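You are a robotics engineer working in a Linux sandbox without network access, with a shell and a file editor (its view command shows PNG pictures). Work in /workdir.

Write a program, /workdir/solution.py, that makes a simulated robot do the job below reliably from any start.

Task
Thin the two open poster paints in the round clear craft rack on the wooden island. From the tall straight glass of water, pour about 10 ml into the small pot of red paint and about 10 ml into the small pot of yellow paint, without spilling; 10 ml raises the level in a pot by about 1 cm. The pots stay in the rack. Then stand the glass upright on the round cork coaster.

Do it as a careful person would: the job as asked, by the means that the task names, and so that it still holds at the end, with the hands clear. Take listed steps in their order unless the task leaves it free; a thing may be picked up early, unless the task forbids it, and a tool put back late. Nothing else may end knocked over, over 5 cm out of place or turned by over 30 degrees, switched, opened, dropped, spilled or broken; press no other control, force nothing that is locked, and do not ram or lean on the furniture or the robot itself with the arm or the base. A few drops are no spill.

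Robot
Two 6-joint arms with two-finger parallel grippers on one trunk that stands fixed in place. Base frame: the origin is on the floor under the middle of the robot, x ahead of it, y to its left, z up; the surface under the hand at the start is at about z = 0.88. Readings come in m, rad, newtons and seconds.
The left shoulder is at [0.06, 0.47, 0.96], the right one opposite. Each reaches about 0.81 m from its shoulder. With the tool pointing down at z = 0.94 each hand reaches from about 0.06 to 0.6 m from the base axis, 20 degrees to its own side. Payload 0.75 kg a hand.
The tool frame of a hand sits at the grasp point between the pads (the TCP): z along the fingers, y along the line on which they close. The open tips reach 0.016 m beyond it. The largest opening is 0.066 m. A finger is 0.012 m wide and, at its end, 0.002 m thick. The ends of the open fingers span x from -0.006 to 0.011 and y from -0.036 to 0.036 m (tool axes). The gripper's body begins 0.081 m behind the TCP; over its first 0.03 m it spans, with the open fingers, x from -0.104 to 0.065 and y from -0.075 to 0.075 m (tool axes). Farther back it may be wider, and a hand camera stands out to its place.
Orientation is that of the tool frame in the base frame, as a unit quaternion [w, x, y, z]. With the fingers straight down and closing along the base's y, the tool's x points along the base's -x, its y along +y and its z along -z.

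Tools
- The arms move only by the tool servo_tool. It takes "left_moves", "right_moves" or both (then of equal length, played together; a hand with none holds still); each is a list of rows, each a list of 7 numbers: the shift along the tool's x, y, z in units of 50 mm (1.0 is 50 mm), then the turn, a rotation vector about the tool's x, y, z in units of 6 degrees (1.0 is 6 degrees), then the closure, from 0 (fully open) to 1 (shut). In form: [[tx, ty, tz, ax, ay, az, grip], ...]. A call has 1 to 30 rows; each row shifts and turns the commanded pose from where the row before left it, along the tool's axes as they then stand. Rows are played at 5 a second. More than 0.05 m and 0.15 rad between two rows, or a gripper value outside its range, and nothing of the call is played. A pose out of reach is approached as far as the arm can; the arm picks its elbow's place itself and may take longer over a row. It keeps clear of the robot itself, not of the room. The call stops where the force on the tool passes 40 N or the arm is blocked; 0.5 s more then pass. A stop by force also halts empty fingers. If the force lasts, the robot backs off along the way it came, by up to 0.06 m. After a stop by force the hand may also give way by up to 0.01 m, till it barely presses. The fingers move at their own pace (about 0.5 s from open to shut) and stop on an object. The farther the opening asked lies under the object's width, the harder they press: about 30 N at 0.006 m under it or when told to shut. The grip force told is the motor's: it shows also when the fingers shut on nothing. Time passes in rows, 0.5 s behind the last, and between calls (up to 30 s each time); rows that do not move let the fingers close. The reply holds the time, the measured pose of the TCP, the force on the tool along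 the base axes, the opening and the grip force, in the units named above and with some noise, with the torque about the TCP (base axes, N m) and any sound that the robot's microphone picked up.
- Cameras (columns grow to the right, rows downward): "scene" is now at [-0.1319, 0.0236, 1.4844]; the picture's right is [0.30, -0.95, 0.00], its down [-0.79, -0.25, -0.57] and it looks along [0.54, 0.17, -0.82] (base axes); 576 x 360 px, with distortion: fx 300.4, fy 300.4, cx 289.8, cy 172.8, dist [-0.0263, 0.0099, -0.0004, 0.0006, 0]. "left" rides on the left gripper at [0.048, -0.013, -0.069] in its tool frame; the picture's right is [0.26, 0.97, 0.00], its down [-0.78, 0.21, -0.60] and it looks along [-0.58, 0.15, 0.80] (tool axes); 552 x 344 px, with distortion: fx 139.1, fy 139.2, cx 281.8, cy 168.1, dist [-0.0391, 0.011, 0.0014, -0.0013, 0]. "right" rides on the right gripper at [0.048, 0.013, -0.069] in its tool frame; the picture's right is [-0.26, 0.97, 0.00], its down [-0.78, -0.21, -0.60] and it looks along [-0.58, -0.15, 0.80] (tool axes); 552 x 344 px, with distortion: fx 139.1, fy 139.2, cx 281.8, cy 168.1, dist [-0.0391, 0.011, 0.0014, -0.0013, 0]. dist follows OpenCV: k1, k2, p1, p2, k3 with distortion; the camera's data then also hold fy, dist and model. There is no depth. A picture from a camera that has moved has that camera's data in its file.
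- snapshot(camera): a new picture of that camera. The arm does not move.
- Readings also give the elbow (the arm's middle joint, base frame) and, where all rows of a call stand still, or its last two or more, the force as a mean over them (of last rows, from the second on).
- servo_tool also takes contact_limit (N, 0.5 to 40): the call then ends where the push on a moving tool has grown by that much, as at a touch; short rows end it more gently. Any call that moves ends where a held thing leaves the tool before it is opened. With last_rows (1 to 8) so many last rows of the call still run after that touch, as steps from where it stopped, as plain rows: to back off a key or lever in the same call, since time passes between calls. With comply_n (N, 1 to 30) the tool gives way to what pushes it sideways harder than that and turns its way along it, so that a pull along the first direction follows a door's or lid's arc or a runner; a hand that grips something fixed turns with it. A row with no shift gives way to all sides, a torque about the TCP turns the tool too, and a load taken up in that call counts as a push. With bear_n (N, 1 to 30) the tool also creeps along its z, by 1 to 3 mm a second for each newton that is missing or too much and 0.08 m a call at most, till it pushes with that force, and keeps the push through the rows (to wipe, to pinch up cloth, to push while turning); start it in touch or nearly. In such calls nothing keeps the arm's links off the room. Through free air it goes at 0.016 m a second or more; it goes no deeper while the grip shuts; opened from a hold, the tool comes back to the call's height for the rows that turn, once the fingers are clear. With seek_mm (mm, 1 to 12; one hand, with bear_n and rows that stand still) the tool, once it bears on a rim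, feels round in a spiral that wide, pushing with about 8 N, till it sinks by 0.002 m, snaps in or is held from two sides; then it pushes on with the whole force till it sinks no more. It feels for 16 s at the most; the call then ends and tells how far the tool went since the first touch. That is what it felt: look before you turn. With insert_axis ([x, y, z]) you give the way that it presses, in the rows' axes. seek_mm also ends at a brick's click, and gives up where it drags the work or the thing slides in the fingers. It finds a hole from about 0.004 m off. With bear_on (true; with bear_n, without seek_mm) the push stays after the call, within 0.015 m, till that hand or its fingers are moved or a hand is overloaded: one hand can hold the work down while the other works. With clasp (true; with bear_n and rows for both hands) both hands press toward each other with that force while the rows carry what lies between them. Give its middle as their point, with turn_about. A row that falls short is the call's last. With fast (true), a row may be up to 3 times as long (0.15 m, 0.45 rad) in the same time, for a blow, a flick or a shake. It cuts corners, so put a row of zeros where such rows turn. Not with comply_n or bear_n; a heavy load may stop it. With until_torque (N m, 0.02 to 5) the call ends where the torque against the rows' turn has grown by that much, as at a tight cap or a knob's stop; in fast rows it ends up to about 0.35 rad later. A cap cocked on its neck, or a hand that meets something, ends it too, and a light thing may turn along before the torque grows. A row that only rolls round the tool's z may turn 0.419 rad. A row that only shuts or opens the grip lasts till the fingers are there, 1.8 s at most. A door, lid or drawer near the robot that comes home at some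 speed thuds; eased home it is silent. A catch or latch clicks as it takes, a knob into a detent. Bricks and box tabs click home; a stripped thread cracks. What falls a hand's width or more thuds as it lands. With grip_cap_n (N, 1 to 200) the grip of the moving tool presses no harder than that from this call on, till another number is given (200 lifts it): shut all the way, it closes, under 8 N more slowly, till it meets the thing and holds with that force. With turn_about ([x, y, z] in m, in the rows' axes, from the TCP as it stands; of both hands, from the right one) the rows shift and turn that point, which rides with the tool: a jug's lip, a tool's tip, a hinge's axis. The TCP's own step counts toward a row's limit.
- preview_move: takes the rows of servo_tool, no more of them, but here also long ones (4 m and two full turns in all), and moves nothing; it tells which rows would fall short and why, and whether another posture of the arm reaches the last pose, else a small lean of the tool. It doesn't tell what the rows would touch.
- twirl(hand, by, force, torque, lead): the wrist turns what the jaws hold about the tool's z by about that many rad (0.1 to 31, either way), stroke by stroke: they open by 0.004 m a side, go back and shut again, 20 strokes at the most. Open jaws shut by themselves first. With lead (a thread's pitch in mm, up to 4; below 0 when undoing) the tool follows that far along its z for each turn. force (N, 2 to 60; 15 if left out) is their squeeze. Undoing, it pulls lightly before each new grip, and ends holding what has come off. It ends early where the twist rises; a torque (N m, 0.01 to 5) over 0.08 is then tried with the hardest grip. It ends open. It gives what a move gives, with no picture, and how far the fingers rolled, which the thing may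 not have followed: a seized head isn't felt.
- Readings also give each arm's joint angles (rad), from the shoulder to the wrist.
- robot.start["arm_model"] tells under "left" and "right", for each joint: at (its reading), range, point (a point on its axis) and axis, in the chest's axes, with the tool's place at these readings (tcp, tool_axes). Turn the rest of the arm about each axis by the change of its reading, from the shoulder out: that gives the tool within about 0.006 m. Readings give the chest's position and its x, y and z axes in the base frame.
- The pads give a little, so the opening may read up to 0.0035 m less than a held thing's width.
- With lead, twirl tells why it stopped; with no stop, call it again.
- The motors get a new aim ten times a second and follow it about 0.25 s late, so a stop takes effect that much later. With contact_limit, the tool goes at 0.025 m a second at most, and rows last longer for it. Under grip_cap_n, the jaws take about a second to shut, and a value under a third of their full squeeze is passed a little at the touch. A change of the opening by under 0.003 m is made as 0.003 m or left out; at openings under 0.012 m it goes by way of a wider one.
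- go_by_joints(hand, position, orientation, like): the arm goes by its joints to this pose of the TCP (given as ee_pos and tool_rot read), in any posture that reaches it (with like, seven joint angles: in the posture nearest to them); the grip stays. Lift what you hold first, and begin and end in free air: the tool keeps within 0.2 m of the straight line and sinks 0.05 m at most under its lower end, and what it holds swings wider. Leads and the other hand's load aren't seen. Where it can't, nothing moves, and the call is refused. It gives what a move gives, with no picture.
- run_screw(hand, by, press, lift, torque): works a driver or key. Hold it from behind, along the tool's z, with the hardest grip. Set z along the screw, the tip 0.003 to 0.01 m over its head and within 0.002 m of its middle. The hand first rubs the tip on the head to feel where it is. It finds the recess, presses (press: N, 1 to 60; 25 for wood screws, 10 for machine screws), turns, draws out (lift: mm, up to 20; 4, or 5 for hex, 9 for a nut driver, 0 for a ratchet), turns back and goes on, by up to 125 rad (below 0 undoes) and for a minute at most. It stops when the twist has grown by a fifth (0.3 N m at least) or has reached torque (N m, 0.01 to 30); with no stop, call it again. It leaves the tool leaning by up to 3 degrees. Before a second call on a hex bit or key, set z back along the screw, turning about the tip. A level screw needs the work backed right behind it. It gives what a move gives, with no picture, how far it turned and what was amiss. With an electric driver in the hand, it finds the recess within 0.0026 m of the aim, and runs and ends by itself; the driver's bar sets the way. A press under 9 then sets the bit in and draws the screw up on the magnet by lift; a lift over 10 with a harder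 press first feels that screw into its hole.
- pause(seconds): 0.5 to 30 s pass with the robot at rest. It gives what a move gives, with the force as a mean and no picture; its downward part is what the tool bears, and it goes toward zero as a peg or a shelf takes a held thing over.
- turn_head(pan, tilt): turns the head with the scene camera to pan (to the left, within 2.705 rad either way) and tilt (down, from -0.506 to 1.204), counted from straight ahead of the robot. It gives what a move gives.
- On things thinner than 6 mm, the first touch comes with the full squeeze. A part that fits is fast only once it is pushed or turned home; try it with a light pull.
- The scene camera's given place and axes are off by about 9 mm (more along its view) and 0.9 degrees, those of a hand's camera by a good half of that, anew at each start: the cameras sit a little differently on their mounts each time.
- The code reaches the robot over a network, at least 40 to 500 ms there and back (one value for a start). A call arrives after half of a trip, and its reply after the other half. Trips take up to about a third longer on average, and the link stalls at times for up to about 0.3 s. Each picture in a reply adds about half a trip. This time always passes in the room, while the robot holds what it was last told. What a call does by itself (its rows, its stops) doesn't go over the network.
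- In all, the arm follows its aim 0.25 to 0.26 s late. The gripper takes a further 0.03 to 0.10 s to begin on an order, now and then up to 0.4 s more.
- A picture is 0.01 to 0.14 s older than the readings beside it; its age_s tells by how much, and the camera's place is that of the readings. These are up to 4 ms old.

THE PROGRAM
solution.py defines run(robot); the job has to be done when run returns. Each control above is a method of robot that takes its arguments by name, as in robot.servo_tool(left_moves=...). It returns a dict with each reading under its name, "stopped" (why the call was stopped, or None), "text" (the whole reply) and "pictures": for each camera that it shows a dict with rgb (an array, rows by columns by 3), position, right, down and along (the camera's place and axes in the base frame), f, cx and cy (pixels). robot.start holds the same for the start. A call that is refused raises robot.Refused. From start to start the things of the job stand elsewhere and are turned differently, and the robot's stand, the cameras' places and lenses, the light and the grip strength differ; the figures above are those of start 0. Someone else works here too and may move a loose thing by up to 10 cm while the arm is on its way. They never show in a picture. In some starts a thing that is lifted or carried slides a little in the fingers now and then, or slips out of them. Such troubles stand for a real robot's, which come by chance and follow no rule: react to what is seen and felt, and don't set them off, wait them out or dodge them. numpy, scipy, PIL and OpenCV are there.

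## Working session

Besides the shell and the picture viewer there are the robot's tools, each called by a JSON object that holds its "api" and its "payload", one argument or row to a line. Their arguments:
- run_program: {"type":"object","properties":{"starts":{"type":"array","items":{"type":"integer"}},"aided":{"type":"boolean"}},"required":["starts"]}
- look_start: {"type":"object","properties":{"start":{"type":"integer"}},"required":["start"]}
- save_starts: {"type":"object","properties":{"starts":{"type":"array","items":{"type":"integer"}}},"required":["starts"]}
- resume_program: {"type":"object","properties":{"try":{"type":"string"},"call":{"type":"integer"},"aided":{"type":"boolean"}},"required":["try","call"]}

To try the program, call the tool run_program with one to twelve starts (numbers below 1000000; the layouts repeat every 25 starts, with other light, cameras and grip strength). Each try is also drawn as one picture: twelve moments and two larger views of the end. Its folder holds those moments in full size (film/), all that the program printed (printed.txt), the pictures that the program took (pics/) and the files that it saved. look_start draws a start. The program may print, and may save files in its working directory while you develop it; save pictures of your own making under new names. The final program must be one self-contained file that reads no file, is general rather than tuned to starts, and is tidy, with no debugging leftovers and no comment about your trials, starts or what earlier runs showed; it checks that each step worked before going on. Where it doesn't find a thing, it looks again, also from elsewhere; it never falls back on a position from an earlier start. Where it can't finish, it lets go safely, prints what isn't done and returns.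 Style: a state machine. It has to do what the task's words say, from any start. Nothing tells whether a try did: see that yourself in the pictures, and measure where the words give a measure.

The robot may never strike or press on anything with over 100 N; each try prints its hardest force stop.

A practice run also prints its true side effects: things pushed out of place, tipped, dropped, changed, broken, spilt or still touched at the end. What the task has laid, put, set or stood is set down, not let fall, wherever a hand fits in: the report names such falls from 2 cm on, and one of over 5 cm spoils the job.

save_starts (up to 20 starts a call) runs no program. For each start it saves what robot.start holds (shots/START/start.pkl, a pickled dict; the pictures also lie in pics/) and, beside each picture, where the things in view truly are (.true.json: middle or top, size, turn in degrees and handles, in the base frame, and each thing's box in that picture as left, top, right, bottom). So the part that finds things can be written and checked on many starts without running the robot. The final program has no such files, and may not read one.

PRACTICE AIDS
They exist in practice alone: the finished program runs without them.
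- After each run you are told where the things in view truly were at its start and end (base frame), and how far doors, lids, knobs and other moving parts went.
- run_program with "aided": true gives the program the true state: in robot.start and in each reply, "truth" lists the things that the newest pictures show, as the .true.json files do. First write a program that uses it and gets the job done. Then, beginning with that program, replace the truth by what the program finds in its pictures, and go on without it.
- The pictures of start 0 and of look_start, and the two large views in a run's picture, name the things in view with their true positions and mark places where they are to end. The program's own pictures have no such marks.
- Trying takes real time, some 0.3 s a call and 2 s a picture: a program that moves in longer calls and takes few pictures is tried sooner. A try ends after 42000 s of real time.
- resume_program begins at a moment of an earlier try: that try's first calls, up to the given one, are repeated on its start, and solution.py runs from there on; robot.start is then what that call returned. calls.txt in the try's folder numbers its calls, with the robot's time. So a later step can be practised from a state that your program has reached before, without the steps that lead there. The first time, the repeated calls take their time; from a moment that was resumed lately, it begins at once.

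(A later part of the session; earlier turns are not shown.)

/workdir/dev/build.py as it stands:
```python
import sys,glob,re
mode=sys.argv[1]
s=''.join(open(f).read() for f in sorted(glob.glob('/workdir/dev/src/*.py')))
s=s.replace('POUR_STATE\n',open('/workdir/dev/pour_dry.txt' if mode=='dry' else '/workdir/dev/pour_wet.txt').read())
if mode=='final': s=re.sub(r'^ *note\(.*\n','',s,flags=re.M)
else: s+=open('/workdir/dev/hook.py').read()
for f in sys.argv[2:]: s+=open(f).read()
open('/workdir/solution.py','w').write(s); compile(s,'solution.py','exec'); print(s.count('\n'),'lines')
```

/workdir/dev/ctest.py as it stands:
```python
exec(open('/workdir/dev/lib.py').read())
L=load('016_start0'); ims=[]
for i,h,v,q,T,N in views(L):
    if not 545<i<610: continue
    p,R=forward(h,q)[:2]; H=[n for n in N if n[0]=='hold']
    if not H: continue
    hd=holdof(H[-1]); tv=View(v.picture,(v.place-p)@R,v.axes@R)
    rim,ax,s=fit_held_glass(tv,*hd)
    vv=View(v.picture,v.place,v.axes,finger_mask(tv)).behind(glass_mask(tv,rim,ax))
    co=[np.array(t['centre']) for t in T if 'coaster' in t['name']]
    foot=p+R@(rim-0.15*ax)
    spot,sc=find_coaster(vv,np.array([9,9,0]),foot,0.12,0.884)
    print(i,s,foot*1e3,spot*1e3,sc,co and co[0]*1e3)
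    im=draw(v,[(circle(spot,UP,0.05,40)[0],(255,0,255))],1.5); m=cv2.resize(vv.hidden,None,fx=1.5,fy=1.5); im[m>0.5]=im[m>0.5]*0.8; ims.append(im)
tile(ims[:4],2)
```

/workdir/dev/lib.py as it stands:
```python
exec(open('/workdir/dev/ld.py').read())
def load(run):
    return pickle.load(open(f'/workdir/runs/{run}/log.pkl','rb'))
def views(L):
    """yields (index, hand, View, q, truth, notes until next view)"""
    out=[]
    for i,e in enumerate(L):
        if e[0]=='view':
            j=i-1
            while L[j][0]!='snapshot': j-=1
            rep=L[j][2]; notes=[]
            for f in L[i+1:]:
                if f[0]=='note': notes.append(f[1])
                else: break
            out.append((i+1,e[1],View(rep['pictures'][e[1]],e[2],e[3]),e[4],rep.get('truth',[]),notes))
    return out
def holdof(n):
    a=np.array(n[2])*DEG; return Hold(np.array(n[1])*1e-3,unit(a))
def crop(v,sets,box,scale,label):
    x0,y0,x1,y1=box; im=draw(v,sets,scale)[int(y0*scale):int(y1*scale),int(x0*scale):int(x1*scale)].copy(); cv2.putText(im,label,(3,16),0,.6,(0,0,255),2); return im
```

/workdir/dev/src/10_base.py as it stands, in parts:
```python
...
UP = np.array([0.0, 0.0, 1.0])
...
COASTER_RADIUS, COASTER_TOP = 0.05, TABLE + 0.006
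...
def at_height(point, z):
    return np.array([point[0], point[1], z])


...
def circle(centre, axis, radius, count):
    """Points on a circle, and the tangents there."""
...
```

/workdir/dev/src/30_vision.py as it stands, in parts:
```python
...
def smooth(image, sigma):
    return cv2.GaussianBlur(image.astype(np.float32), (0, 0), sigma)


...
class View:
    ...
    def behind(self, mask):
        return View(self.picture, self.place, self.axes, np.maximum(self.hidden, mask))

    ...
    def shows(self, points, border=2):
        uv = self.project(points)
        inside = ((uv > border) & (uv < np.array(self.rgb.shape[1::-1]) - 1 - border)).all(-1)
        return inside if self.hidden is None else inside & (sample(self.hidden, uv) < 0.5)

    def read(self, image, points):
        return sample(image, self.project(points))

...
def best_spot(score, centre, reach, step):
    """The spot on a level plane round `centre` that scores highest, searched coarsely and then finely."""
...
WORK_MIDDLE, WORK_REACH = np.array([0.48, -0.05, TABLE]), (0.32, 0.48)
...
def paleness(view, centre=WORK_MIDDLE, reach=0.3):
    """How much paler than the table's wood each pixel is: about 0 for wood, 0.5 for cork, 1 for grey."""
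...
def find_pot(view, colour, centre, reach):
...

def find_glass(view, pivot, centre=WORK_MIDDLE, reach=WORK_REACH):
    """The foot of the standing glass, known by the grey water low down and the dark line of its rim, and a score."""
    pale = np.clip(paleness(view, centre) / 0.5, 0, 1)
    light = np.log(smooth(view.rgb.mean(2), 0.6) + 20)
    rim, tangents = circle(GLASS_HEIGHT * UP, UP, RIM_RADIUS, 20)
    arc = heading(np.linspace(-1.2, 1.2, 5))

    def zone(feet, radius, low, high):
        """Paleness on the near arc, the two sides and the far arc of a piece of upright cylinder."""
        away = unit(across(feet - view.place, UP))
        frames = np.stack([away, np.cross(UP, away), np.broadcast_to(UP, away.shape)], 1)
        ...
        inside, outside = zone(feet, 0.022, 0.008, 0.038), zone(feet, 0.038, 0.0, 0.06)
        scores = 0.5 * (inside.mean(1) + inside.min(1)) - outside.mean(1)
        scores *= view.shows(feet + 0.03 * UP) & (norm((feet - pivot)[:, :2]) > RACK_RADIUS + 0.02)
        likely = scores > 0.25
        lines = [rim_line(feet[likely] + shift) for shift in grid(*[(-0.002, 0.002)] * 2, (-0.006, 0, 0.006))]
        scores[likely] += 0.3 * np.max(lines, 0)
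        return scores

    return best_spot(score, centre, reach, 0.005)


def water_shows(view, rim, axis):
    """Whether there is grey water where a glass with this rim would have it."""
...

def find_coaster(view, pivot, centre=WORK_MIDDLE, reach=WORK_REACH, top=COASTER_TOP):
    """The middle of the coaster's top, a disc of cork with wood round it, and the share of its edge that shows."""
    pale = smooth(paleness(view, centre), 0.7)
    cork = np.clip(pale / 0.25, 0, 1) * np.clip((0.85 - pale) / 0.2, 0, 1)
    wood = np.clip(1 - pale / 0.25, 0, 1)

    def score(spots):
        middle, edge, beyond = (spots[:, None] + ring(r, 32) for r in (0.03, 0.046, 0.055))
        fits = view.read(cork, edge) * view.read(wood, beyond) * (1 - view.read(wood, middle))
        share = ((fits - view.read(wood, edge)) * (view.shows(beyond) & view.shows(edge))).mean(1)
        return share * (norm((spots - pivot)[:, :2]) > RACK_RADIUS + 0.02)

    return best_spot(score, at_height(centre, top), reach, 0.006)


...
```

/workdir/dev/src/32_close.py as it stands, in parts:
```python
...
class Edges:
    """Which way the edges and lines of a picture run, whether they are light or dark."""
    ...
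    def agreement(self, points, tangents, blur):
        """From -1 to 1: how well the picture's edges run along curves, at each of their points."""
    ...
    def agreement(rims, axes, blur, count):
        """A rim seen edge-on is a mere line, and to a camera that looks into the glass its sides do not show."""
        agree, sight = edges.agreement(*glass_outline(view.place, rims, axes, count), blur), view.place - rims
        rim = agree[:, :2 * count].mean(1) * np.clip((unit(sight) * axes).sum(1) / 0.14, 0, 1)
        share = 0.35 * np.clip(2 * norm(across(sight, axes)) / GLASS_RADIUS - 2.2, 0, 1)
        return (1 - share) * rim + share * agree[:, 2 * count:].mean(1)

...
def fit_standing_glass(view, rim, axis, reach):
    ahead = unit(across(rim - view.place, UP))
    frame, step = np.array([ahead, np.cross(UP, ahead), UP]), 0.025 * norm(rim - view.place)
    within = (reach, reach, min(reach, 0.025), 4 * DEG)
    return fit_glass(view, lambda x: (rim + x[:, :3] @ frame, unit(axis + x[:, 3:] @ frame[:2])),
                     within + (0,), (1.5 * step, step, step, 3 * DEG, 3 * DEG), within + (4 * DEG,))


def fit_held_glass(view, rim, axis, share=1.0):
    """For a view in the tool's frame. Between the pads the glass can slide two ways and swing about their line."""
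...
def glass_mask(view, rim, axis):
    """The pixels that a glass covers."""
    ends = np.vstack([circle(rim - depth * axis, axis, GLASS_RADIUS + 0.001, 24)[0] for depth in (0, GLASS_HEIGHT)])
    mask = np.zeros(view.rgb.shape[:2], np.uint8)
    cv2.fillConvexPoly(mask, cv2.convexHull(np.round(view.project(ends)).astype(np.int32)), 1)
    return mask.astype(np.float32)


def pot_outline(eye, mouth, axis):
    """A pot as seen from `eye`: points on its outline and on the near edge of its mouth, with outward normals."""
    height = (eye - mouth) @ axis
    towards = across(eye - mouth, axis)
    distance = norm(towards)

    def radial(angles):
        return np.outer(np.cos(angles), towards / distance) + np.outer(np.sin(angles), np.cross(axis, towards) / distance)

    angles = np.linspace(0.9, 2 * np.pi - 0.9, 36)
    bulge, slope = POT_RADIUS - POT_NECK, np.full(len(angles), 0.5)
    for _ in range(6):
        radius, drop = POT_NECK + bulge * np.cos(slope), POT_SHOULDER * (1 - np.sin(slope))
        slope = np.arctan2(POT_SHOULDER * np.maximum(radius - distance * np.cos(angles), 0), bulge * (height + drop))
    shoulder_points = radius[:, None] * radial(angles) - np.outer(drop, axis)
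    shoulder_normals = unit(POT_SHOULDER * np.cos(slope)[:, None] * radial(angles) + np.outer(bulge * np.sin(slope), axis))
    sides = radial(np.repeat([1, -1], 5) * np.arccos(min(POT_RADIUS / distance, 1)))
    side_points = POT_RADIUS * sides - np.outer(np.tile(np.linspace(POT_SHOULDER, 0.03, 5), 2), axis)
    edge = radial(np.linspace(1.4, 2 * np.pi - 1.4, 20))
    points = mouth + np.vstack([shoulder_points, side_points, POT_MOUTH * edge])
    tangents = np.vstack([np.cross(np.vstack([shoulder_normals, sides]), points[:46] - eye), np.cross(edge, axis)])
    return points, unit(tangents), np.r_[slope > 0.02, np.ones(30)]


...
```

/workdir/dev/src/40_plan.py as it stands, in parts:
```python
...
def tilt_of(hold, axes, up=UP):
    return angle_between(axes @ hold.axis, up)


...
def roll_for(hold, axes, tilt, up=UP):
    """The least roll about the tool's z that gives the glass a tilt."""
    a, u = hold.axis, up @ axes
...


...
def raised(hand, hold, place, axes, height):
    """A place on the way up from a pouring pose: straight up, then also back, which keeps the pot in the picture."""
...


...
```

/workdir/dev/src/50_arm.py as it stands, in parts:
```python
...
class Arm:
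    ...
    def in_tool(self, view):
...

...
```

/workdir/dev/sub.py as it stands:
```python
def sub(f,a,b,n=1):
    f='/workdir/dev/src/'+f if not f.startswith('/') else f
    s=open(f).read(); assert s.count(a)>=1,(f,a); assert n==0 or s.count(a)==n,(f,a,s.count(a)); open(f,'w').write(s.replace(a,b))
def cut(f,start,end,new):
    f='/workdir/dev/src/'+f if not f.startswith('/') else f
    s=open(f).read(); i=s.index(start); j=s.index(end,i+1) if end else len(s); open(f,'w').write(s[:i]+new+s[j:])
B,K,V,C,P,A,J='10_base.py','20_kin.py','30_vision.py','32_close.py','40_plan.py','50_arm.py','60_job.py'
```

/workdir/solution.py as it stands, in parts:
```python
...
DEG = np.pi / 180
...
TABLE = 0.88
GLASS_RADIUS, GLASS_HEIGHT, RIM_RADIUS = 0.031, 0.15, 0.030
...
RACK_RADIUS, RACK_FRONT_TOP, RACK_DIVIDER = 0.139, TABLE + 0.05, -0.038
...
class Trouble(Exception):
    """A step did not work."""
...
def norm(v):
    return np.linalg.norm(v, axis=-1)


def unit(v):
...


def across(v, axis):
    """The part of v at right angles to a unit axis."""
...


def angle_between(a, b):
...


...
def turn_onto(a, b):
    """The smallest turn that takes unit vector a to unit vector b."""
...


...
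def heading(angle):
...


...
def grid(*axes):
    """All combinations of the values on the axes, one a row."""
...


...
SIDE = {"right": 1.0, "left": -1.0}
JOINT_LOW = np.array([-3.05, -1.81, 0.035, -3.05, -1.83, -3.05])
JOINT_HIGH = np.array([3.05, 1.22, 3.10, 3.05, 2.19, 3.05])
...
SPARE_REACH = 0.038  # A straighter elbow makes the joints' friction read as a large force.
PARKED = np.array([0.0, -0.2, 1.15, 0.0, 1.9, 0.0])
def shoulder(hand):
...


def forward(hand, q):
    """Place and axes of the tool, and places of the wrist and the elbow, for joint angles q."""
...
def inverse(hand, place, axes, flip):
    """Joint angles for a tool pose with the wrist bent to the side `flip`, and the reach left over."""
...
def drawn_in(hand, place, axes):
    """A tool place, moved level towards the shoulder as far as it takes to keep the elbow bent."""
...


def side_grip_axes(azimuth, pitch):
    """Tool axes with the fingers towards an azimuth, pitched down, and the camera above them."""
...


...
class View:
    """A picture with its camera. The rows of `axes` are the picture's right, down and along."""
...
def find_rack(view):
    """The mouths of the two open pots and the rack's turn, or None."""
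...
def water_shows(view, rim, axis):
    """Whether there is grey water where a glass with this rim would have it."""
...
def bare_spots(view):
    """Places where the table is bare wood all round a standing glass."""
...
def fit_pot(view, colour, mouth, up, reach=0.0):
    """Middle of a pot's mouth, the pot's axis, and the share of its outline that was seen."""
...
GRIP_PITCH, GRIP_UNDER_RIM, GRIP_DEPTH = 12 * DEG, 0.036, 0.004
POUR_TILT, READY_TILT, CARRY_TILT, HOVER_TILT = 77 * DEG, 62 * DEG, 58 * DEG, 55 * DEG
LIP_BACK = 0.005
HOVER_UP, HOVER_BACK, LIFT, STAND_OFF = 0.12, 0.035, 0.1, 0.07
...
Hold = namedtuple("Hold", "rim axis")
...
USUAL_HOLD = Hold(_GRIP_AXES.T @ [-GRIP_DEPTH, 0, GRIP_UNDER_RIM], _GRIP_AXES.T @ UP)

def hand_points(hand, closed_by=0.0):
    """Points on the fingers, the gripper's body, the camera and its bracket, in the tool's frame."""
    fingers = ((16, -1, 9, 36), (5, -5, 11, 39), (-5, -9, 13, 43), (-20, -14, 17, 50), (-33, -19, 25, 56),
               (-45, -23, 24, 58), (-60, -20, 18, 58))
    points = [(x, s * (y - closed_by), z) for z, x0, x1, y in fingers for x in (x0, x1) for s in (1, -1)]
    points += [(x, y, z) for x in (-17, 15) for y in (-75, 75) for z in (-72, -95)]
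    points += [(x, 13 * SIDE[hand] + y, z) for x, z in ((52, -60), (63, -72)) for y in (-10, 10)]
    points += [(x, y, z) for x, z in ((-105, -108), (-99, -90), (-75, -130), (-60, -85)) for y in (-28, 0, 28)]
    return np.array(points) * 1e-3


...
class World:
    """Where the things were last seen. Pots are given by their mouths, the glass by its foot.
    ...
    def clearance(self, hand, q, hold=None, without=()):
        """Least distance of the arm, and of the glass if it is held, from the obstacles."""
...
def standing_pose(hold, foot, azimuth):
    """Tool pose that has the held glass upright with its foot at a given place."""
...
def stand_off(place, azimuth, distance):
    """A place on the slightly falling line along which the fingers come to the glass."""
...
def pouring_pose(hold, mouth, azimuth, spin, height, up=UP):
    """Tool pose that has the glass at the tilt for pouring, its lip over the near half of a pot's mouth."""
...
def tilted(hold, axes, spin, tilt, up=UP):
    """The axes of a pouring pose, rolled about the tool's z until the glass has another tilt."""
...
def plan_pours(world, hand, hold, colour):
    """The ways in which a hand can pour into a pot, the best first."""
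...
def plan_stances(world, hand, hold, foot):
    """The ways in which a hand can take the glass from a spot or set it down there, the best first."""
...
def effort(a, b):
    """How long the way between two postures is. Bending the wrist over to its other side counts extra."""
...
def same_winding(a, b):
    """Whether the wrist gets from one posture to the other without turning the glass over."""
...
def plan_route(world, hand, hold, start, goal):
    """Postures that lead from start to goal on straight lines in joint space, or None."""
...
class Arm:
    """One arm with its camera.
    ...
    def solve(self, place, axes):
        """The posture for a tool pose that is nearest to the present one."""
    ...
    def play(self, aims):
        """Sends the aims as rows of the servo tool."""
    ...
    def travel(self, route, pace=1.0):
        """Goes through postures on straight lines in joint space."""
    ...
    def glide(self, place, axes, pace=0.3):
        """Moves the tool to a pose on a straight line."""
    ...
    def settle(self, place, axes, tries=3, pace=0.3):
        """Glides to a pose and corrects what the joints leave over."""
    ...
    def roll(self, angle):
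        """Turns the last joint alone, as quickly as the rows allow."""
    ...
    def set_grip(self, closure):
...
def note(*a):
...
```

View /workdir/dev/s.png

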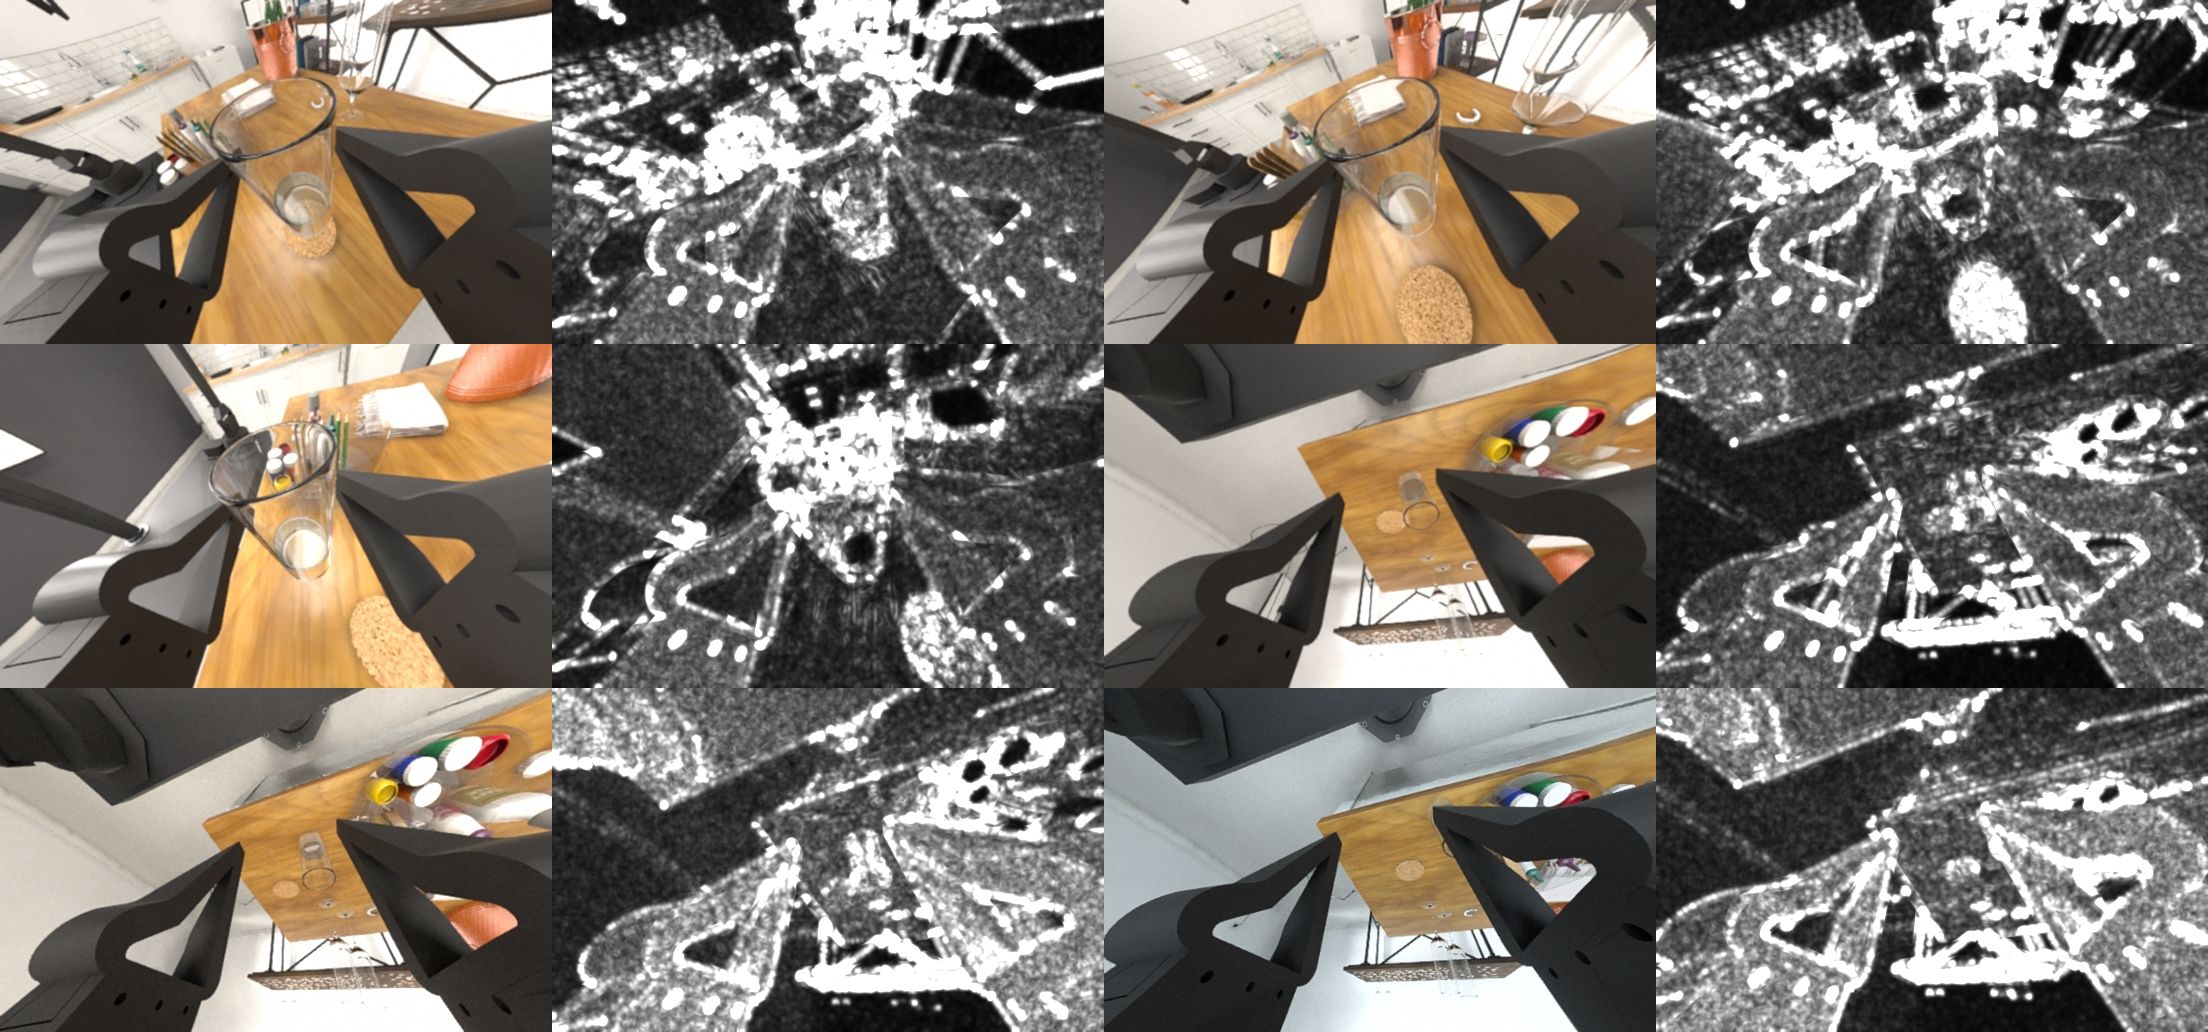

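```bash
cd /workdir; python - <<'E'
exec(open('dev/sub.py').read())
sub(C,'def pot_outline(eye, mouth, axis):','''def find_coaster_below(view, centre, reach):
    """The middle of the coaster from close by, where the cork's speckles stand out against the wood's streaks, and a score."""
    gy, gx = np.gradient(smooth(np.log(view.rgb.sum(2) + 40.0), 0.6))
    xx, xy, yy = (smooth(product, 1.4) for product in (gx * gx, gx * gy, gy * gy))
    speckle = 0.5 * np.log(np.maximum(xx + yy - np.hypot(xx - yy, 2 * xy), 1e-8))
    brown = (np.abs(paleness(view, centre) - 0.3) < 0.55).astype(np.float32)
    edges, (edge, tangents) = Edges(view), circle(np.zeros(3), UP, COASTER_RADIUS, 36)

    def score(spots):
        middle, inner, on, outer = (spots[:, None] + share * edge for share in (0.65, 0.88, 1.0, 1.2))
        step = np.minimum(view.read(speckle, middle), view.read(speckle, inner)) - view.read(speckle, outer)
        fits = view.read(brown, inner) * (np.tanh(step / 0.7) + 0.5 * edges.agreement(on, tangents, 1.2))
        seen = view.shows(inner) & view.shows(outer)
        return (fits * seen).sum(1) / (seen.sum(1) + 12)

    return best_spot(score, centre, reach, 0.005)


def pot_outline(eye, mouth, axis):''')
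sub(V,'''def find_coaster(view, pivot, centre=WORK_MIDDLE, reach=WORK_REACH, top=COASTER_TOP):''','def find_coaster(view, pivot):')
sub(V,'pale = smooth(paleness(view, centre), 0.7)','pale = smooth(paleness(view), 0.7)')
sub(V,'best_spot(score, at_height(centre, top), reach, 0.006)','best_spot(score, at_height(WORK_MIDDLE, COASTER_TOP), WORK_REACH, 0.006)')
sub(V,'def find_glass(view, pivot, centre=WORK_MIDDLE, reach=WORK_REACH):','def find_glass(view, pivot):')
sub(V,'np.clip(paleness(view, centre) / 0.5, 0, 1)','np.clip(paleness(view) / 0.5, 0, 1)')
sub(V,'return best_spot(score, centre, reach, 0.005)\n\n\ndef water','return best_spot(score, WORK_MIDDLE, WORK_REACH, 0.005)\n\n\ndef water')
sub('/workdir/dev/ctest.py','spot,sc=find_coaster(vv,np.array([9,9,0]),foot,0.12,0.884)','spot,sc=find_coaster_below(vv,at_height(foot,0.884),0.12); s2=find_coaster_below(vv,at_height(foot,0.884)+[0,0.13,0],0.06)[1]; print(s2)')
E
time python dev/ctest.py
```

```text
0.1953313513977329
553 0.6374520077460362 [ 520.3 -133.5  992.7] [ 515.3 -127.3  884. ] 0.5504141990170469 [ 522. -134.  883.]
0.278480363585853
561 0.6375293991835822 [554.4 -30.2 979.9] [ 516.9 -127.7  884. ] 0.7735557602491779 [ 522. -134.  883.]
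0.25470591489910915
567 0.6384915563180953 [554.5 -30.4 980. ] [ 517.  -127.9  884. ] 0.7734487467179612 [ 522. -134.  883.]
0.22967075404694606
573 0.6389774881107273 [554.5 -30.7 980. ] [ 517.  -128.2  884. ] 0.7685153190207755 [ 522. -134.  883.]
0.2154923896777946
579 0.6411857344934608 [554.4 -30.6 980. ] [ 516.9 -128.1  884. ] 0.7592813181886487 [ 522. -134.  883.]
0.27204914198095925
588 0.5818836707603672 [406.4 -58.9 973.7] [ 512.6 -123.9  884. ] 0.5959225612761275 [ 522. -134.  883.]
real	0m3.001s
user	0m2.887s
sys	0m0.303s
```

```bash
cd /workdir; cat > dev/src/60_job.py <<'E'
# ---------------------------------------------------------------- the job

HEAD_POSES = ((-0.05, 0.85), (-0.4, 0.75), (0.3, 0.9), (-0.15, 0.6), (-0.2, 1.1))
GLASS_SEEN, COASTER_SEEN, CORK_SEEN, OUTLINE_SEEN, POT_SEEN = 0.62, 0.35, 0.38, 0.43, 0.35
MOST_TROUBLES = 12


class Job:
    """The state machine. Each state is a method that returns the next state, or None at the end.

    survey -> choose -> take -> choose -> aim -> pour -> choose -> ... -> set_on_coaster -> finish

    Where one arm does not reach both the glass and the next place, or the glass has slid in the
    fingers, stand_aside sets it on the table to be taken anew. Trouble in a state leads to recover.
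    """

    def __init__(self, robot):
        self.robot = robot
        self.arms = {hand: Arm(robot, hand) for hand in SIDE}
        self.world, self.bare, self.home = None, [], None
        self.arm, self.hold, self.up = None, None, UP
        self.to_thin, self.pourers, self.gauges, self.missed = ["red", "yellow"], {}, {}, []
        self.way, self.mouth, self.pot_up = None, None, UP
        self.stale = self.on_coaster = False
        self.troubles = 0

    def run(self):
        state = self.survey
        while state is not None:
            note("STATE", state.__name__)
            try:
                state = state()
            except (Trouble, self.robot.Refused) as trouble:
                print(f"{state.__name__}: {trouble}")
                note("TROUBLE", str(trouble))
                self.troubles += 1
                state = self.recover if self.troubles < MOST_TROUBLES else self.give_up

    # ------------------------------------------------------------ states

    def survey(self):
        """With the arms out of the way, finds the rack, the glass and the coaster with the head's camera."""
        for arm in self.arms.values():
            if self.hold is not None and arm is self.arm:
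                self.hold_aside()
            else:
                self.park(arm)
        world = None
        for pan, tilt in HEAD_POSES:
            self.robot.turn_head(pan=pan, tilt=tilt)
            view = View(self.robot.snapshot(camera="scene")["pictures"]["scene"])
            rack = None if world else find_rack(view)
            if rack:
                world, self.bare = World(*rack), bare_spots(view)
            if world and world.glass is None and self.hold is None:
                foot, score = find_glass(view, world.pivot)
                note("glass", foot, score)
                world.glass = foot if score > GLASS_SEEN else None
            if world and world.coaster is None:
                spot, score = find_coaster(view, world.pivot)
                note("coaster from head", spot, score)
                world.coaster = spot if score > COASTER_SEEN else None
            found = world and (world.glass is not None or self.hold is not None)
            if found and world.coaster is not None:
                break
        if not found:
            raise Trouble("the rack or the standing glass was not found")
        if self.world is not None:
            world.shift(self.world.offset)
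        self.world, self.stale = world, False
        return self.choose

    def choose(self):
        """Decides which arm does what next."""
        hand = self.pourer(self.to_thin[0]) if self.to_thin else "right"
        if self.hold is None:
            self.arm = self.arms[hand]
            if self.stance_score(hand, self.world.glass) < 0.014:
                self.arm = max(self.arms.values(), key=lambda arm: self.stance_score(arm.hand, self.world.glass))
            return self.take
        if self.arm.hand != hand or self.to_thin and not fit_to_pour(self.hold):
            return self.stand_aside
        return self.aim if self.to_thin else self.set_on_coaster

    def take(self):
        """Takes the glass under its rim and lifts it."""
        arm, world = self.arm, self.world
        rim, axis = self.sight_glass(self.taking_stance())
        stance = self.taking_stance()
        self.go(arm, stance.before)
        rim, axis = self.standing_glass(arm.look(), rim, axis, 0.03)
        for distance, looks in ((0.045, 1), (0.03, 4), (0.018, 1), (0.0, 1)):
            for _ in range(looks):
                axes = turn_onto(UP, axis) @ standing_pose(USUAL_HOLD, world.glass, stance.azimuth)[1]
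                place = stand_off(rim - axes @ USUAL_HOLD.rim, stance.azimuth, distance)
                arm.settle(place, axes, tries=1 if distance else 2, pace=0.2)
                rim, axis = self.standing_glass(arm.look(), rim, axis, 0.012)
                note("aside", (rim - GRIP_UNDER_RIM * axis - arm.place) @ arm.axes * 1e3)
                if abs((rim - GRIP_UNDER_RIM * axis - arm.place) @ arm.axes[:, 1]) < 0.0013:
                    break
        if norm(rim - arm.place - arm.axes @ USUAL_HOLD.rim) > 0.01:
            raise Trouble("the glass is not between the fingers")
        self.hold, self.on_coaster = Hold((rim - arm.place) @ arm.axes, axis @ arm.axes), False
        arm.set_grip(1.0)
        self.check_hold()
        self.up = arm.axes @ self.hold.axis
        world.shift((arm.place + arm.axes @ self.hold.rim - GLASS_HEIGHT * UP - world.glass) * UP)
        self.home, world.glass = world.glass - world.offset, None
        for rise in (0.025, LIFT - 0.025):
            arm.glide(arm.place + rise * UP, arm.axes)
            self.check_hold()
        return self.choose

    def aim(self):
        """Brings the glass, tilted short of pouring, to the pot, correcting by the pot's picture on the way down."""
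        arm, colour = self.arm, self.to_thin[0]
        way = self.pouring_way(colour)
        self.go(arm, way.hover)
        mouth, up = self.sight_pot(colour), UP
        if not fit_to_pour(self.hold):
            return self.choose
        self.world.shift(mouth - self.world.pots[colour])
        way = self.pouring_way(colour, near=way)
        for above in (0.06, 0.025, 0.008, 0.0, 0.0, 0.0, 0.0):
            hold = self.hold
            place, axes = pouring_pose(hold, mouth, way.azimuth, way.spin, way.height, up)
            arm.settle(raised(arm.hand, hold, place, axes, above), tilted(hold, axes, READY_TILT, up), 1 if above else 2)
            view = self.check_hold()
            if slid(hold, self.hold):
                raise Trouble("the glass slid in the fingers")
            mouth, axis, seen = fit_pot(view, colour, mouth, up, 0.015)
            note("pot", colour, mouth * 1e3, axis[:2] / DEG, seen)
            if seen < POT_SEEN:
                raise Trouble(f"the {colour} pot was lost from sight")
            sideways = unit(np.cross(UP, mouth - view.place))
            up = unit(up + 0.4 * ((axis - up) @ sideways) * sideways)
            self.way, self.mouth, self.pot_up = way, mouth, up
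            miss = self.lip_miss(mouth)
            note("miss", miss * 1e3)
            if above == 0 and norm(miss[:2]) < 0.002 and abs(miss[2]) < 0.0025:
                break
        if norm(miss) > 0.005:
            raise Trouble(f"the lip could not be brought over the {colour} pot")
        return self.pour

POUR_STATE

    def stand_aside(self):
        """Stands the glass on bare table, where the arm that is needed next can take it."""
        arm, world = self.arm, self.world
        taker = self.pourer(self.to_thin[0]) if self.to_thin else "right"
        spots = np.vstack([self.home, self.bare]) + world.offset
        clear = (spots[:, 0] < world.pivot[0] + 0.03) & (spots[:, 1] < world.pivot[1])
        clear &= norm((spots - world.pivot)[:, :2]) > RACK_RADIUS + 0.065
        if world.coaster is not None:
            clear &= norm((spots - world.coaster)[:, :2]) > COASTER_RADIUS + 0.06
        clear[0] = True
        spots = spots[clear]
        scores = [min(self.stance_score(arm.hand, spot, self.hold), self.stance_score(taker, spot))
                  - 0.01 * norm(spot - spots[0]) for spot in spots]
        foot = spots[np.argmax(scores)]
        note("relay", foot, max(scores), len(spots))
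        if max(scores) < 0:
            raise Trouble("no bare place on the table can be reached")
        stance = self.setting_stance(foot)
        self.go(arm, stance.above)
        self.set_down(foot, stance)
        return self.choose if taker == arm.hand else self.survey

    def set_on_coaster(self):
        """Stands the glass on the middle of the coaster."""
        arm, world = self.arm, self.world
        if world.coaster is None:
            self.stale = True
            raise Trouble("the coaster was not found")
        stance = self.setting_stance(world.coaster)
        self.go(arm, stance.above)
        for reach, height in ((0.13, 0.06), (0.03, 0.03)):
            spot, score = find_coaster_below(self.past_glass(self.check_hold()), world.coaster, reach)
            note("coaster", spot * 1e3, score)
            if score < CORK_SEEN:
                self.stale = True
                raise Trouble("the coaster is not under the glass")
            moved, world.coaster = norm(spot - world.coaster), spot
            if moved > 0.04:
                return self.set_on_coaster
            arm.settle(*self.upright_pose(spot + height * UP, stance.azimuth), tries=2)
        spot, score = find_coaster_below(self.set_down(world.coaster, stance), world.glass, 0.06)
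        note("placed", (spot - world.glass) * 1e3, score)
        if score < CORK_SEEN or norm(spot - world.glass) > 0.02:
            raise Trouble("the glass does not stand on the coaster's middle")
        self.on_coaster = True
        return self.finish

    def recover(self):
        """Backs away from whatever went wrong and starts again from a fresh look."""
        arm = self.arm
        if self.hold is not None:
            self.rise()
            self.check_hold()
            return self.survey if self.stale else self.choose
        if arm is not None and arm.place[2] < TABLE + 0.19:
            arm.set_grip(0.0)
            arm.glide(arm.place - STAND_OFF * arm.axes[:, 2], arm.axes)
        return self.survey

    def give_up(self):
        """Sets the glass down where it came from, if it is still held."""
        try:
            if self.hold is not None:
                self.rise()
                foot = self.home + self.world.offset
                stance = self.setting_stance(foot)
                self.go(self.arm, stance.above)
                self.set_down(foot, stance)
        except (Trouble, self.robot.Refused) as trouble:
            print(f"give_up: {trouble}")
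        return self.finish

    def finish(self):
        """Takes the hands away and tells what is not done."""
        for arm in self.arms.values():
            try:
                if self.hold is None or arm is not self.arm:
                    self.park(arm)
            except (Trouble, self.robot.Refused) as trouble:
                print(f"finish: {trouble}")
        undone = [f"the {colour} paint has not got its 10 ml" for colour in self.missed + self.to_thin]
        undone += [] if self.on_coaster else ["the glass is not on the coaster"]
        print("Not done: " + "; ".join(undone) if undone else "Both paints are thinned and the glass is on the coaster.")

    # ------------------------------------------------------------ choices

    def pourer(self, colour):
        """The hand that pours into a pot: the right one, which also reaches the coaster, unless the left does far better."""
        if colour not in self.pourers:
            scores = {hand: max((way.score for way in plan_pours(self.world, hand, USUAL_HOLD, colour)), default=-1)
                      for hand in SIDE}
            note("pourer", colour, scores)
            if max(scores.values()) == -1:
                self.stale = True
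                raise Trouble(f"neither arm reaches the {colour} pot")
            left_holds = self.hold is not None and self.arm.hand == "left"
            self.pourers[colour] = "right" if scores["right"] + (0.003 if left_holds else 0.007) > scores["left"] else "left"
        return self.pourers[colour]

    def stance_score(self, hand, foot, hold=USUAL_HOLD):
        return max((way.score for way in plan_stances(self.world, hand, hold, foot)), default=-1)

    def taking_stance(self):
        """The stance for taking the glass that leaves the wrist wound the right way for the pours to come."""
        arm = self.arm
        pours = [plan_pours(self.world, arm.hand, USUAL_HOLD, colour) for colour in self.to_thin
                 if self.pourer(colour) == arm.hand]

        def worth(stance):
            total = stance.score - 0.001 * effort(arm.q, stance.before)
            for ways in pours:
                total += max((way.score - 0.002 * effort(stance.above, way.hover) for way in ways[:40]
                              if same_winding(stance.above, way.hover)), default=-0.03)
            return total

        stances = plan_stances(self.world, arm.hand, USUAL_HOLD, self.world.glass)
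        if not stances:
            raise Trouble("the glass cannot be reached")
        note("stance", max(stances, key=worth))
        return max(stances, key=worth)

    def setting_stance(self, foot):
        arm = self.arm
        stances = [way for way in plan_stances(self.world, arm.hand, self.hold, foot) if same_winding(arm.q, way.above)]
        if not stances:
            raise Trouble("the place for the glass cannot be reached")
        return max(stances, key=lambda way: way.score - 0.002 * effort(arm.q, way.above))

    def pouring_way(self, colour, near=None):
        arm = self.arm
        ways = [way for way in plan_pours(self.world, arm.hand, self.hold, colour) if same_winding(arm.q, way.hover)
                and (near is None or way.flip == near.flip and np.abs(way.hover - near.hover).max() < 0.5)]
        if not ways and near is None:
            self.pourers[colour] = "left" if arm.hand == "right" else "right"
            raise Trouble(f"the {arm.hand} arm has no clear way to the {colour} pot")
        way = max(ways, key=lambda way: way.score - 0.001 * effort(arm.q, way.hover), default=near)
        note("way", way.azimuth / DEG, way.spin / DEG, way.height, way.flip, way.score * 1e3)
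        return way

    # ------------------------------------------------------------ looking

    def sight_glass(self, stance):
        """Finds the glass anew from above with the hand's camera, and returns its rim and axis."""
        arm, world = self.arm, self.world
        looks = [inverse(arm.hand, world.glass + 0.26 * UP - back * heading(stance.azimuth),
                         side_grip_axes(stance.azimuth, pitch * DEG), stance.flip)
                 for back, pitch in ((0.13, 40), (0.11, 30), (0.09, 20), (0.07, 12))]
        looks = [q for q, spare in looks if spare > SPARE_REACH and same_winding(q, stance.before) and q[2] < 2.6
                 and ((q > JOINT_LOW + 0.1) & (q < JOINT_HIGH - 0.1)).all() and world.clearance(arm.hand, q) > 0.035]
        for look in looks[:2] or [stance.above]:
            self.go(arm, look)
            view = arm.look()
            for reach in (0.04, 0.12):
                rim, axis, score = fit_standing_glass(view, world.glass + GLASS_HEIGHT * UP, UP, reach)
                foot = at_height(rim, world.glass[2])
                note("sight", (rim - GLASS_HEIGHT * UP - world.glass) * 1e3, axis[:2] / DEG, score, water_shows(view, rim, axis))
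                if score > OUTLINE_SEEN and water_shows(view, rim, axis):
                    if norm(foot - world.glass) < 0.045:
                        world.shift(foot - world.glass)
                    world.glass = foot
                    return rim, axis
        raise Trouble("the hand's camera does not show the glass")

    def standing_glass(self, view, rim, axis, reach):
        """Rim and axis of the standing glass, measured anew."""
        rim, new_axis, score = fit_standing_glass(view, rim, axis, reach)
        note("rim", rim * 1e3, new_axis[:2] / DEG, score, water_shows(view, rim, new_axis))
        if score < OUTLINE_SEEN or angle_between(new_axis, UP) > 12 * DEG:
            raise Trouble("the glass does not stand where it was seen")
        self.world.glass = at_height(rim, self.world.glass[2])
        return rim, unit(axis + new_axis)

    def check_hold(self):
        """Makes sure that the glass is in the fingers and measures how it sits there. Returns the picture."""
        arm = self.arm
        for _ in range(2):
            if not 0.05 < arm.gap < 0.064:
                self.hold = None
                raise Trouble("the glass is not in the fingers")
            view = arm.look()
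            rim, axis, score = fit_held_glass(arm.in_tool(view), *self.hold)
            note("hold", rim * 1e3, axis / DEG, score)
            if score > OUTLINE_SEEN:
                seen, known = Hold(rim, axis), self.hold
                self.hold = seen if slid(known, seen) else Hold((rim + known.rim) / 2, unit(axis + known.axis))
                return view
        raise Trouble("the held glass was not made out")

    def past_glass(self, view):
        arm = self.arm
        return view.behind(glass_mask(view, arm.place + arm.axes @ self.hold.rim, arm.axes @ self.hold.axis))

    def sight_pot(self, colour):
        """The pot's mouth as the hand's camera finds it from high above."""
        arm, expected = self.arm, self.world.pots[colour]
        start, ahead = arm.place, unit(across(arm.axes[:, 2], UP))
        for shift in (0 * UP, 0.02 * UP - 0.035 * ahead, 0.03 * np.cross(UP, ahead), -0.03 * np.cross(UP, ahead)):
            arm.settle(drawn_in(arm.hand, start + shift, arm.axes), arm.axes, tries=1)
            mouth, _, seen = fit_pot(self.check_hold(), colour, expected, UP, 0.05)
            note("sight pot", (mouth - expected) * 1e3, seen)
            if seen > POT_SEEN:
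                return mouth
        self.stale = True
        raise Trouble(f"the hand's camera does not show the {colour} pot")

    def lip_miss(self, mouth):
        """How far the lip would be from its planned place if the glass were now rolled to the tilt for pouring."""
        up = self.pot_up
        axes = tilted(self.hold, self.arm.axes, POUR_TILT, up)
        axis = axes @ self.hold.axis
        lip = self.arm.place + axes @ self.hold.rim - GLASS_RADIUS * unit(across(up, axis))
        return lip - (mouth + self.way.height * up - LIP_BACK * unit(across(axis, up)))

    # ------------------------------------------------------------ moving

    def go(self, arm, goal):
        hold = self.hold if arm is self.arm else None
        route = plan_route(self.world, arm.hand, hold, arm.q, goal)
        note("route", arm.hand, arm.q, route)
        if route is None:
            raise Trouble(f"the {arm.hand} arm has no clear way")
        arm.travel(route, 1.0 if hold is None else 0.7)

    def park(self, arm):
        if arm.place[2] < TABLE + 0.24:
            arm.glide(drawn_in(arm.hand, at_height(arm.place, TABLE + 0.25), arm.axes), arm.axes, 0.7)
        if np.abs(arm.q - PARKED).max() > 0.15:
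            if self.world is None:
                arm.travel([PARKED])
            else:
                self.go(arm, PARKED)

    def hold_aside(self):
        """Holds the glass up at the arm's own side, out of the head's view of the table."""
        arm = self.arm
        aside = [inverse(arm.hand, *standing_pose(self.hold, shoulder(arm.hand) + [0.36, 0, 0.1], azimuth), flip)[0]
                 for azimuth, flip in grid((-0.6, 0.6), (1, -1))]
        self.go(arm, min(aside, key=lambda q: effort(arm.q, q) + 10 * (not same_winding(arm.q, q))))

    def rise(self):
        """Rolls the held glass back from a pouring tilt and takes it up, clear of the rack."""
        arm, hold = self.arm, self.hold
        if tilt_of(hold, arm.axes, self.pot_up) > READY_TILT + 2 * DEG:
            arm.roll(roll_for(hold, arm.axes, READY_TILT, self.pot_up))
        place, axes = arm.place, arm.axes
        height = TABLE + 0.21 + self.world.offset[2] - place[2]
        if height > 0.03:
            arm.glide(place + 0.03 * UP, axes)
            easier = tilted(hold, axes, HOVER_TILT) if tilt_of(hold, axes) > HOVER_TILT else axes
            arm.glide(raised(arm.hand, hold, place, easier, height), easier, 0.5)

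    def upright_pose(self, foot, azimuth):
        """Tool pose for the glass upright on a spot, by the vertical that was measured when it was taken."""
        axes = turn_onto(UP, self.up) @ standing_pose(self.hold, foot, azimuth)[1]
        return foot + GLASS_HEIGHT * self.up - axes @ self.hold.rim, axes

    def set_down(self, foot, stance):
        """Lowers the glass until it is borne, lets go and backs away. Returns a picture of what lies round it."""
        arm = self.arm
        self.check_hold()
        arm.settle(*self.upright_pose(foot + 0.03 * UP, stance.azimuth), tries=2)
        place, axes = self.upright_pose(foot, stance.azimuth)
        arm.glide(place + 0.018 * UP, axes, 0.15)
        stalled = 0
        while stalled < 2:
            height, (aim_place, aim_axes) = arm.place[2], forward(arm.hand, arm.aim)[:2]
            arm.play(np.array([arm.solve(aim_place - s * UP, aim_axes) for s in (0.002, 0.004, 0.006)]))
            note("lower", (arm.place - place) * 1e3)
            stalled = stalled + 1 if height - arm.place[2] < 0.002 and arm.place[2] < place[2] + 0.02 else 0
            if arm.place[2] < place[2] - 0.03 or aim_place[2] < place[2] - 0.07:
                raise Trouble("the glass did not come to stand")
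        rim, axis = arm.place + arm.axes @ self.hold.rim, arm.axes @ self.hold.axis
        arm.set_grip(0.0)
        self.hold, self.world.glass = None, at_height(rim, foot[2])
        arm.glide(stand_off(arm.place, stance.azimuth, STAND_OFF), arm.axes, 0.2)
        view = arm.look()
        rim, axis = self.standing_glass(view, rim, axis, 0.015)
        self.world.glass = rim - GLASS_HEIGHT * axis
        return view.behind(glass_mask(view, rim, axis))


def run(robot):
    Job(robot).run()
E
python - <<'E'
exec(open('/workdir/dev/sub.py').read())
sub(P,'def hand_points(hand','''def slid(before, now):
    return norm(now.rim - before.rim) > 0.003 or angle_between(now.axis, before.axis) > 4 * DEG


def fit_to_pour(hold):
    """Whether the glass still sits in the fingers nearly as it is meant to."""
    under_rim = hold.rim @ hold.axis
    return (angle_between(hold.axis, USUAL_HOLD.axis) < 15 * DEG and 0.024 < under_rim < 0.05
            and norm(across(hold.rim, hold.axis) - across(USUAL_HOLD.rim, USUAL_HOLD.axis)) < 0.01)


def hand_points(hand''')
E
cat > dev/pour_dry.txt <<'E'
    def pour(self):
        self.arm.look()
        note("dry", self.to_thin[0], tilt_of(self.hold, self.arm.axes, self.pot_up) / DEG, self.pot_up[:2] / DEG)
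        self.to_thin.pop(0)
        self.rise()
        return self.choose
E
python dev/build.py dry; python -m pyflakes solution.py 2>&1 | head
```

```text
1394 lines
python3.13: No module named pyflakes
```

```bash
cd /workdir; python - <<'E'
exec(open('/workdir/dev/sub.py').read())
cut(J,'''            for reach in (0.04, 0.12):
                rim, axis, score = fit_standing_glass(view, world.glass''','''    def standing_glass(''','''            rim, axis, score = fit_standing_glass(view, world.glass + GLASS_HEIGHT * UP, UP, 0.06)
            note("sight", (rim - GLASS_HEIGHT * UP - world.glass) * 1e3, axis[:2] / DEG, score, water_shows(view, rim, axis))
            if score > OUTLINE_SEEN and water_shows(view, rim, axis):
                off = (rim - world.glass) * [1, 1, 0]
                self.doubtful = norm(off) > 0.028 and not self.doubtful
                if self.doubtful:
                    raise Trouble("the glass may have been moved")
                world.shift(off)
                return rim, axis
        raise Trouble("the hand's camera does not show the glass")

''')
sub(J,'self.stale = self.on_coaster = False','self.stale = self.doubtful = self.on_coaster = False')
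sub(J,'''            mouth, _, seen = fit_pot(self.check_hold(), colour, expected, UP, 0.05)
            note("sight pot", (mouth - expected) * 1e3, seen)
            if seen > POT_SEEN:
                return mouth
''','''            view = self.check_hold()
            for guess in (expected, at_height(find_pot(view, colour, expected, 0.08)[0], expected[2])):
                mouth, _, seen = fit_pot(view, colour, guess, UP, 0.045)
                note("sight pot", (mouth - expected) * 1e3, seen)
                if seen > POT_SEEN and norm(mouth - expected) < 0.07:
                    return mouth
''')
E
python dev/build.py dry
```

```text
1396 lines
```

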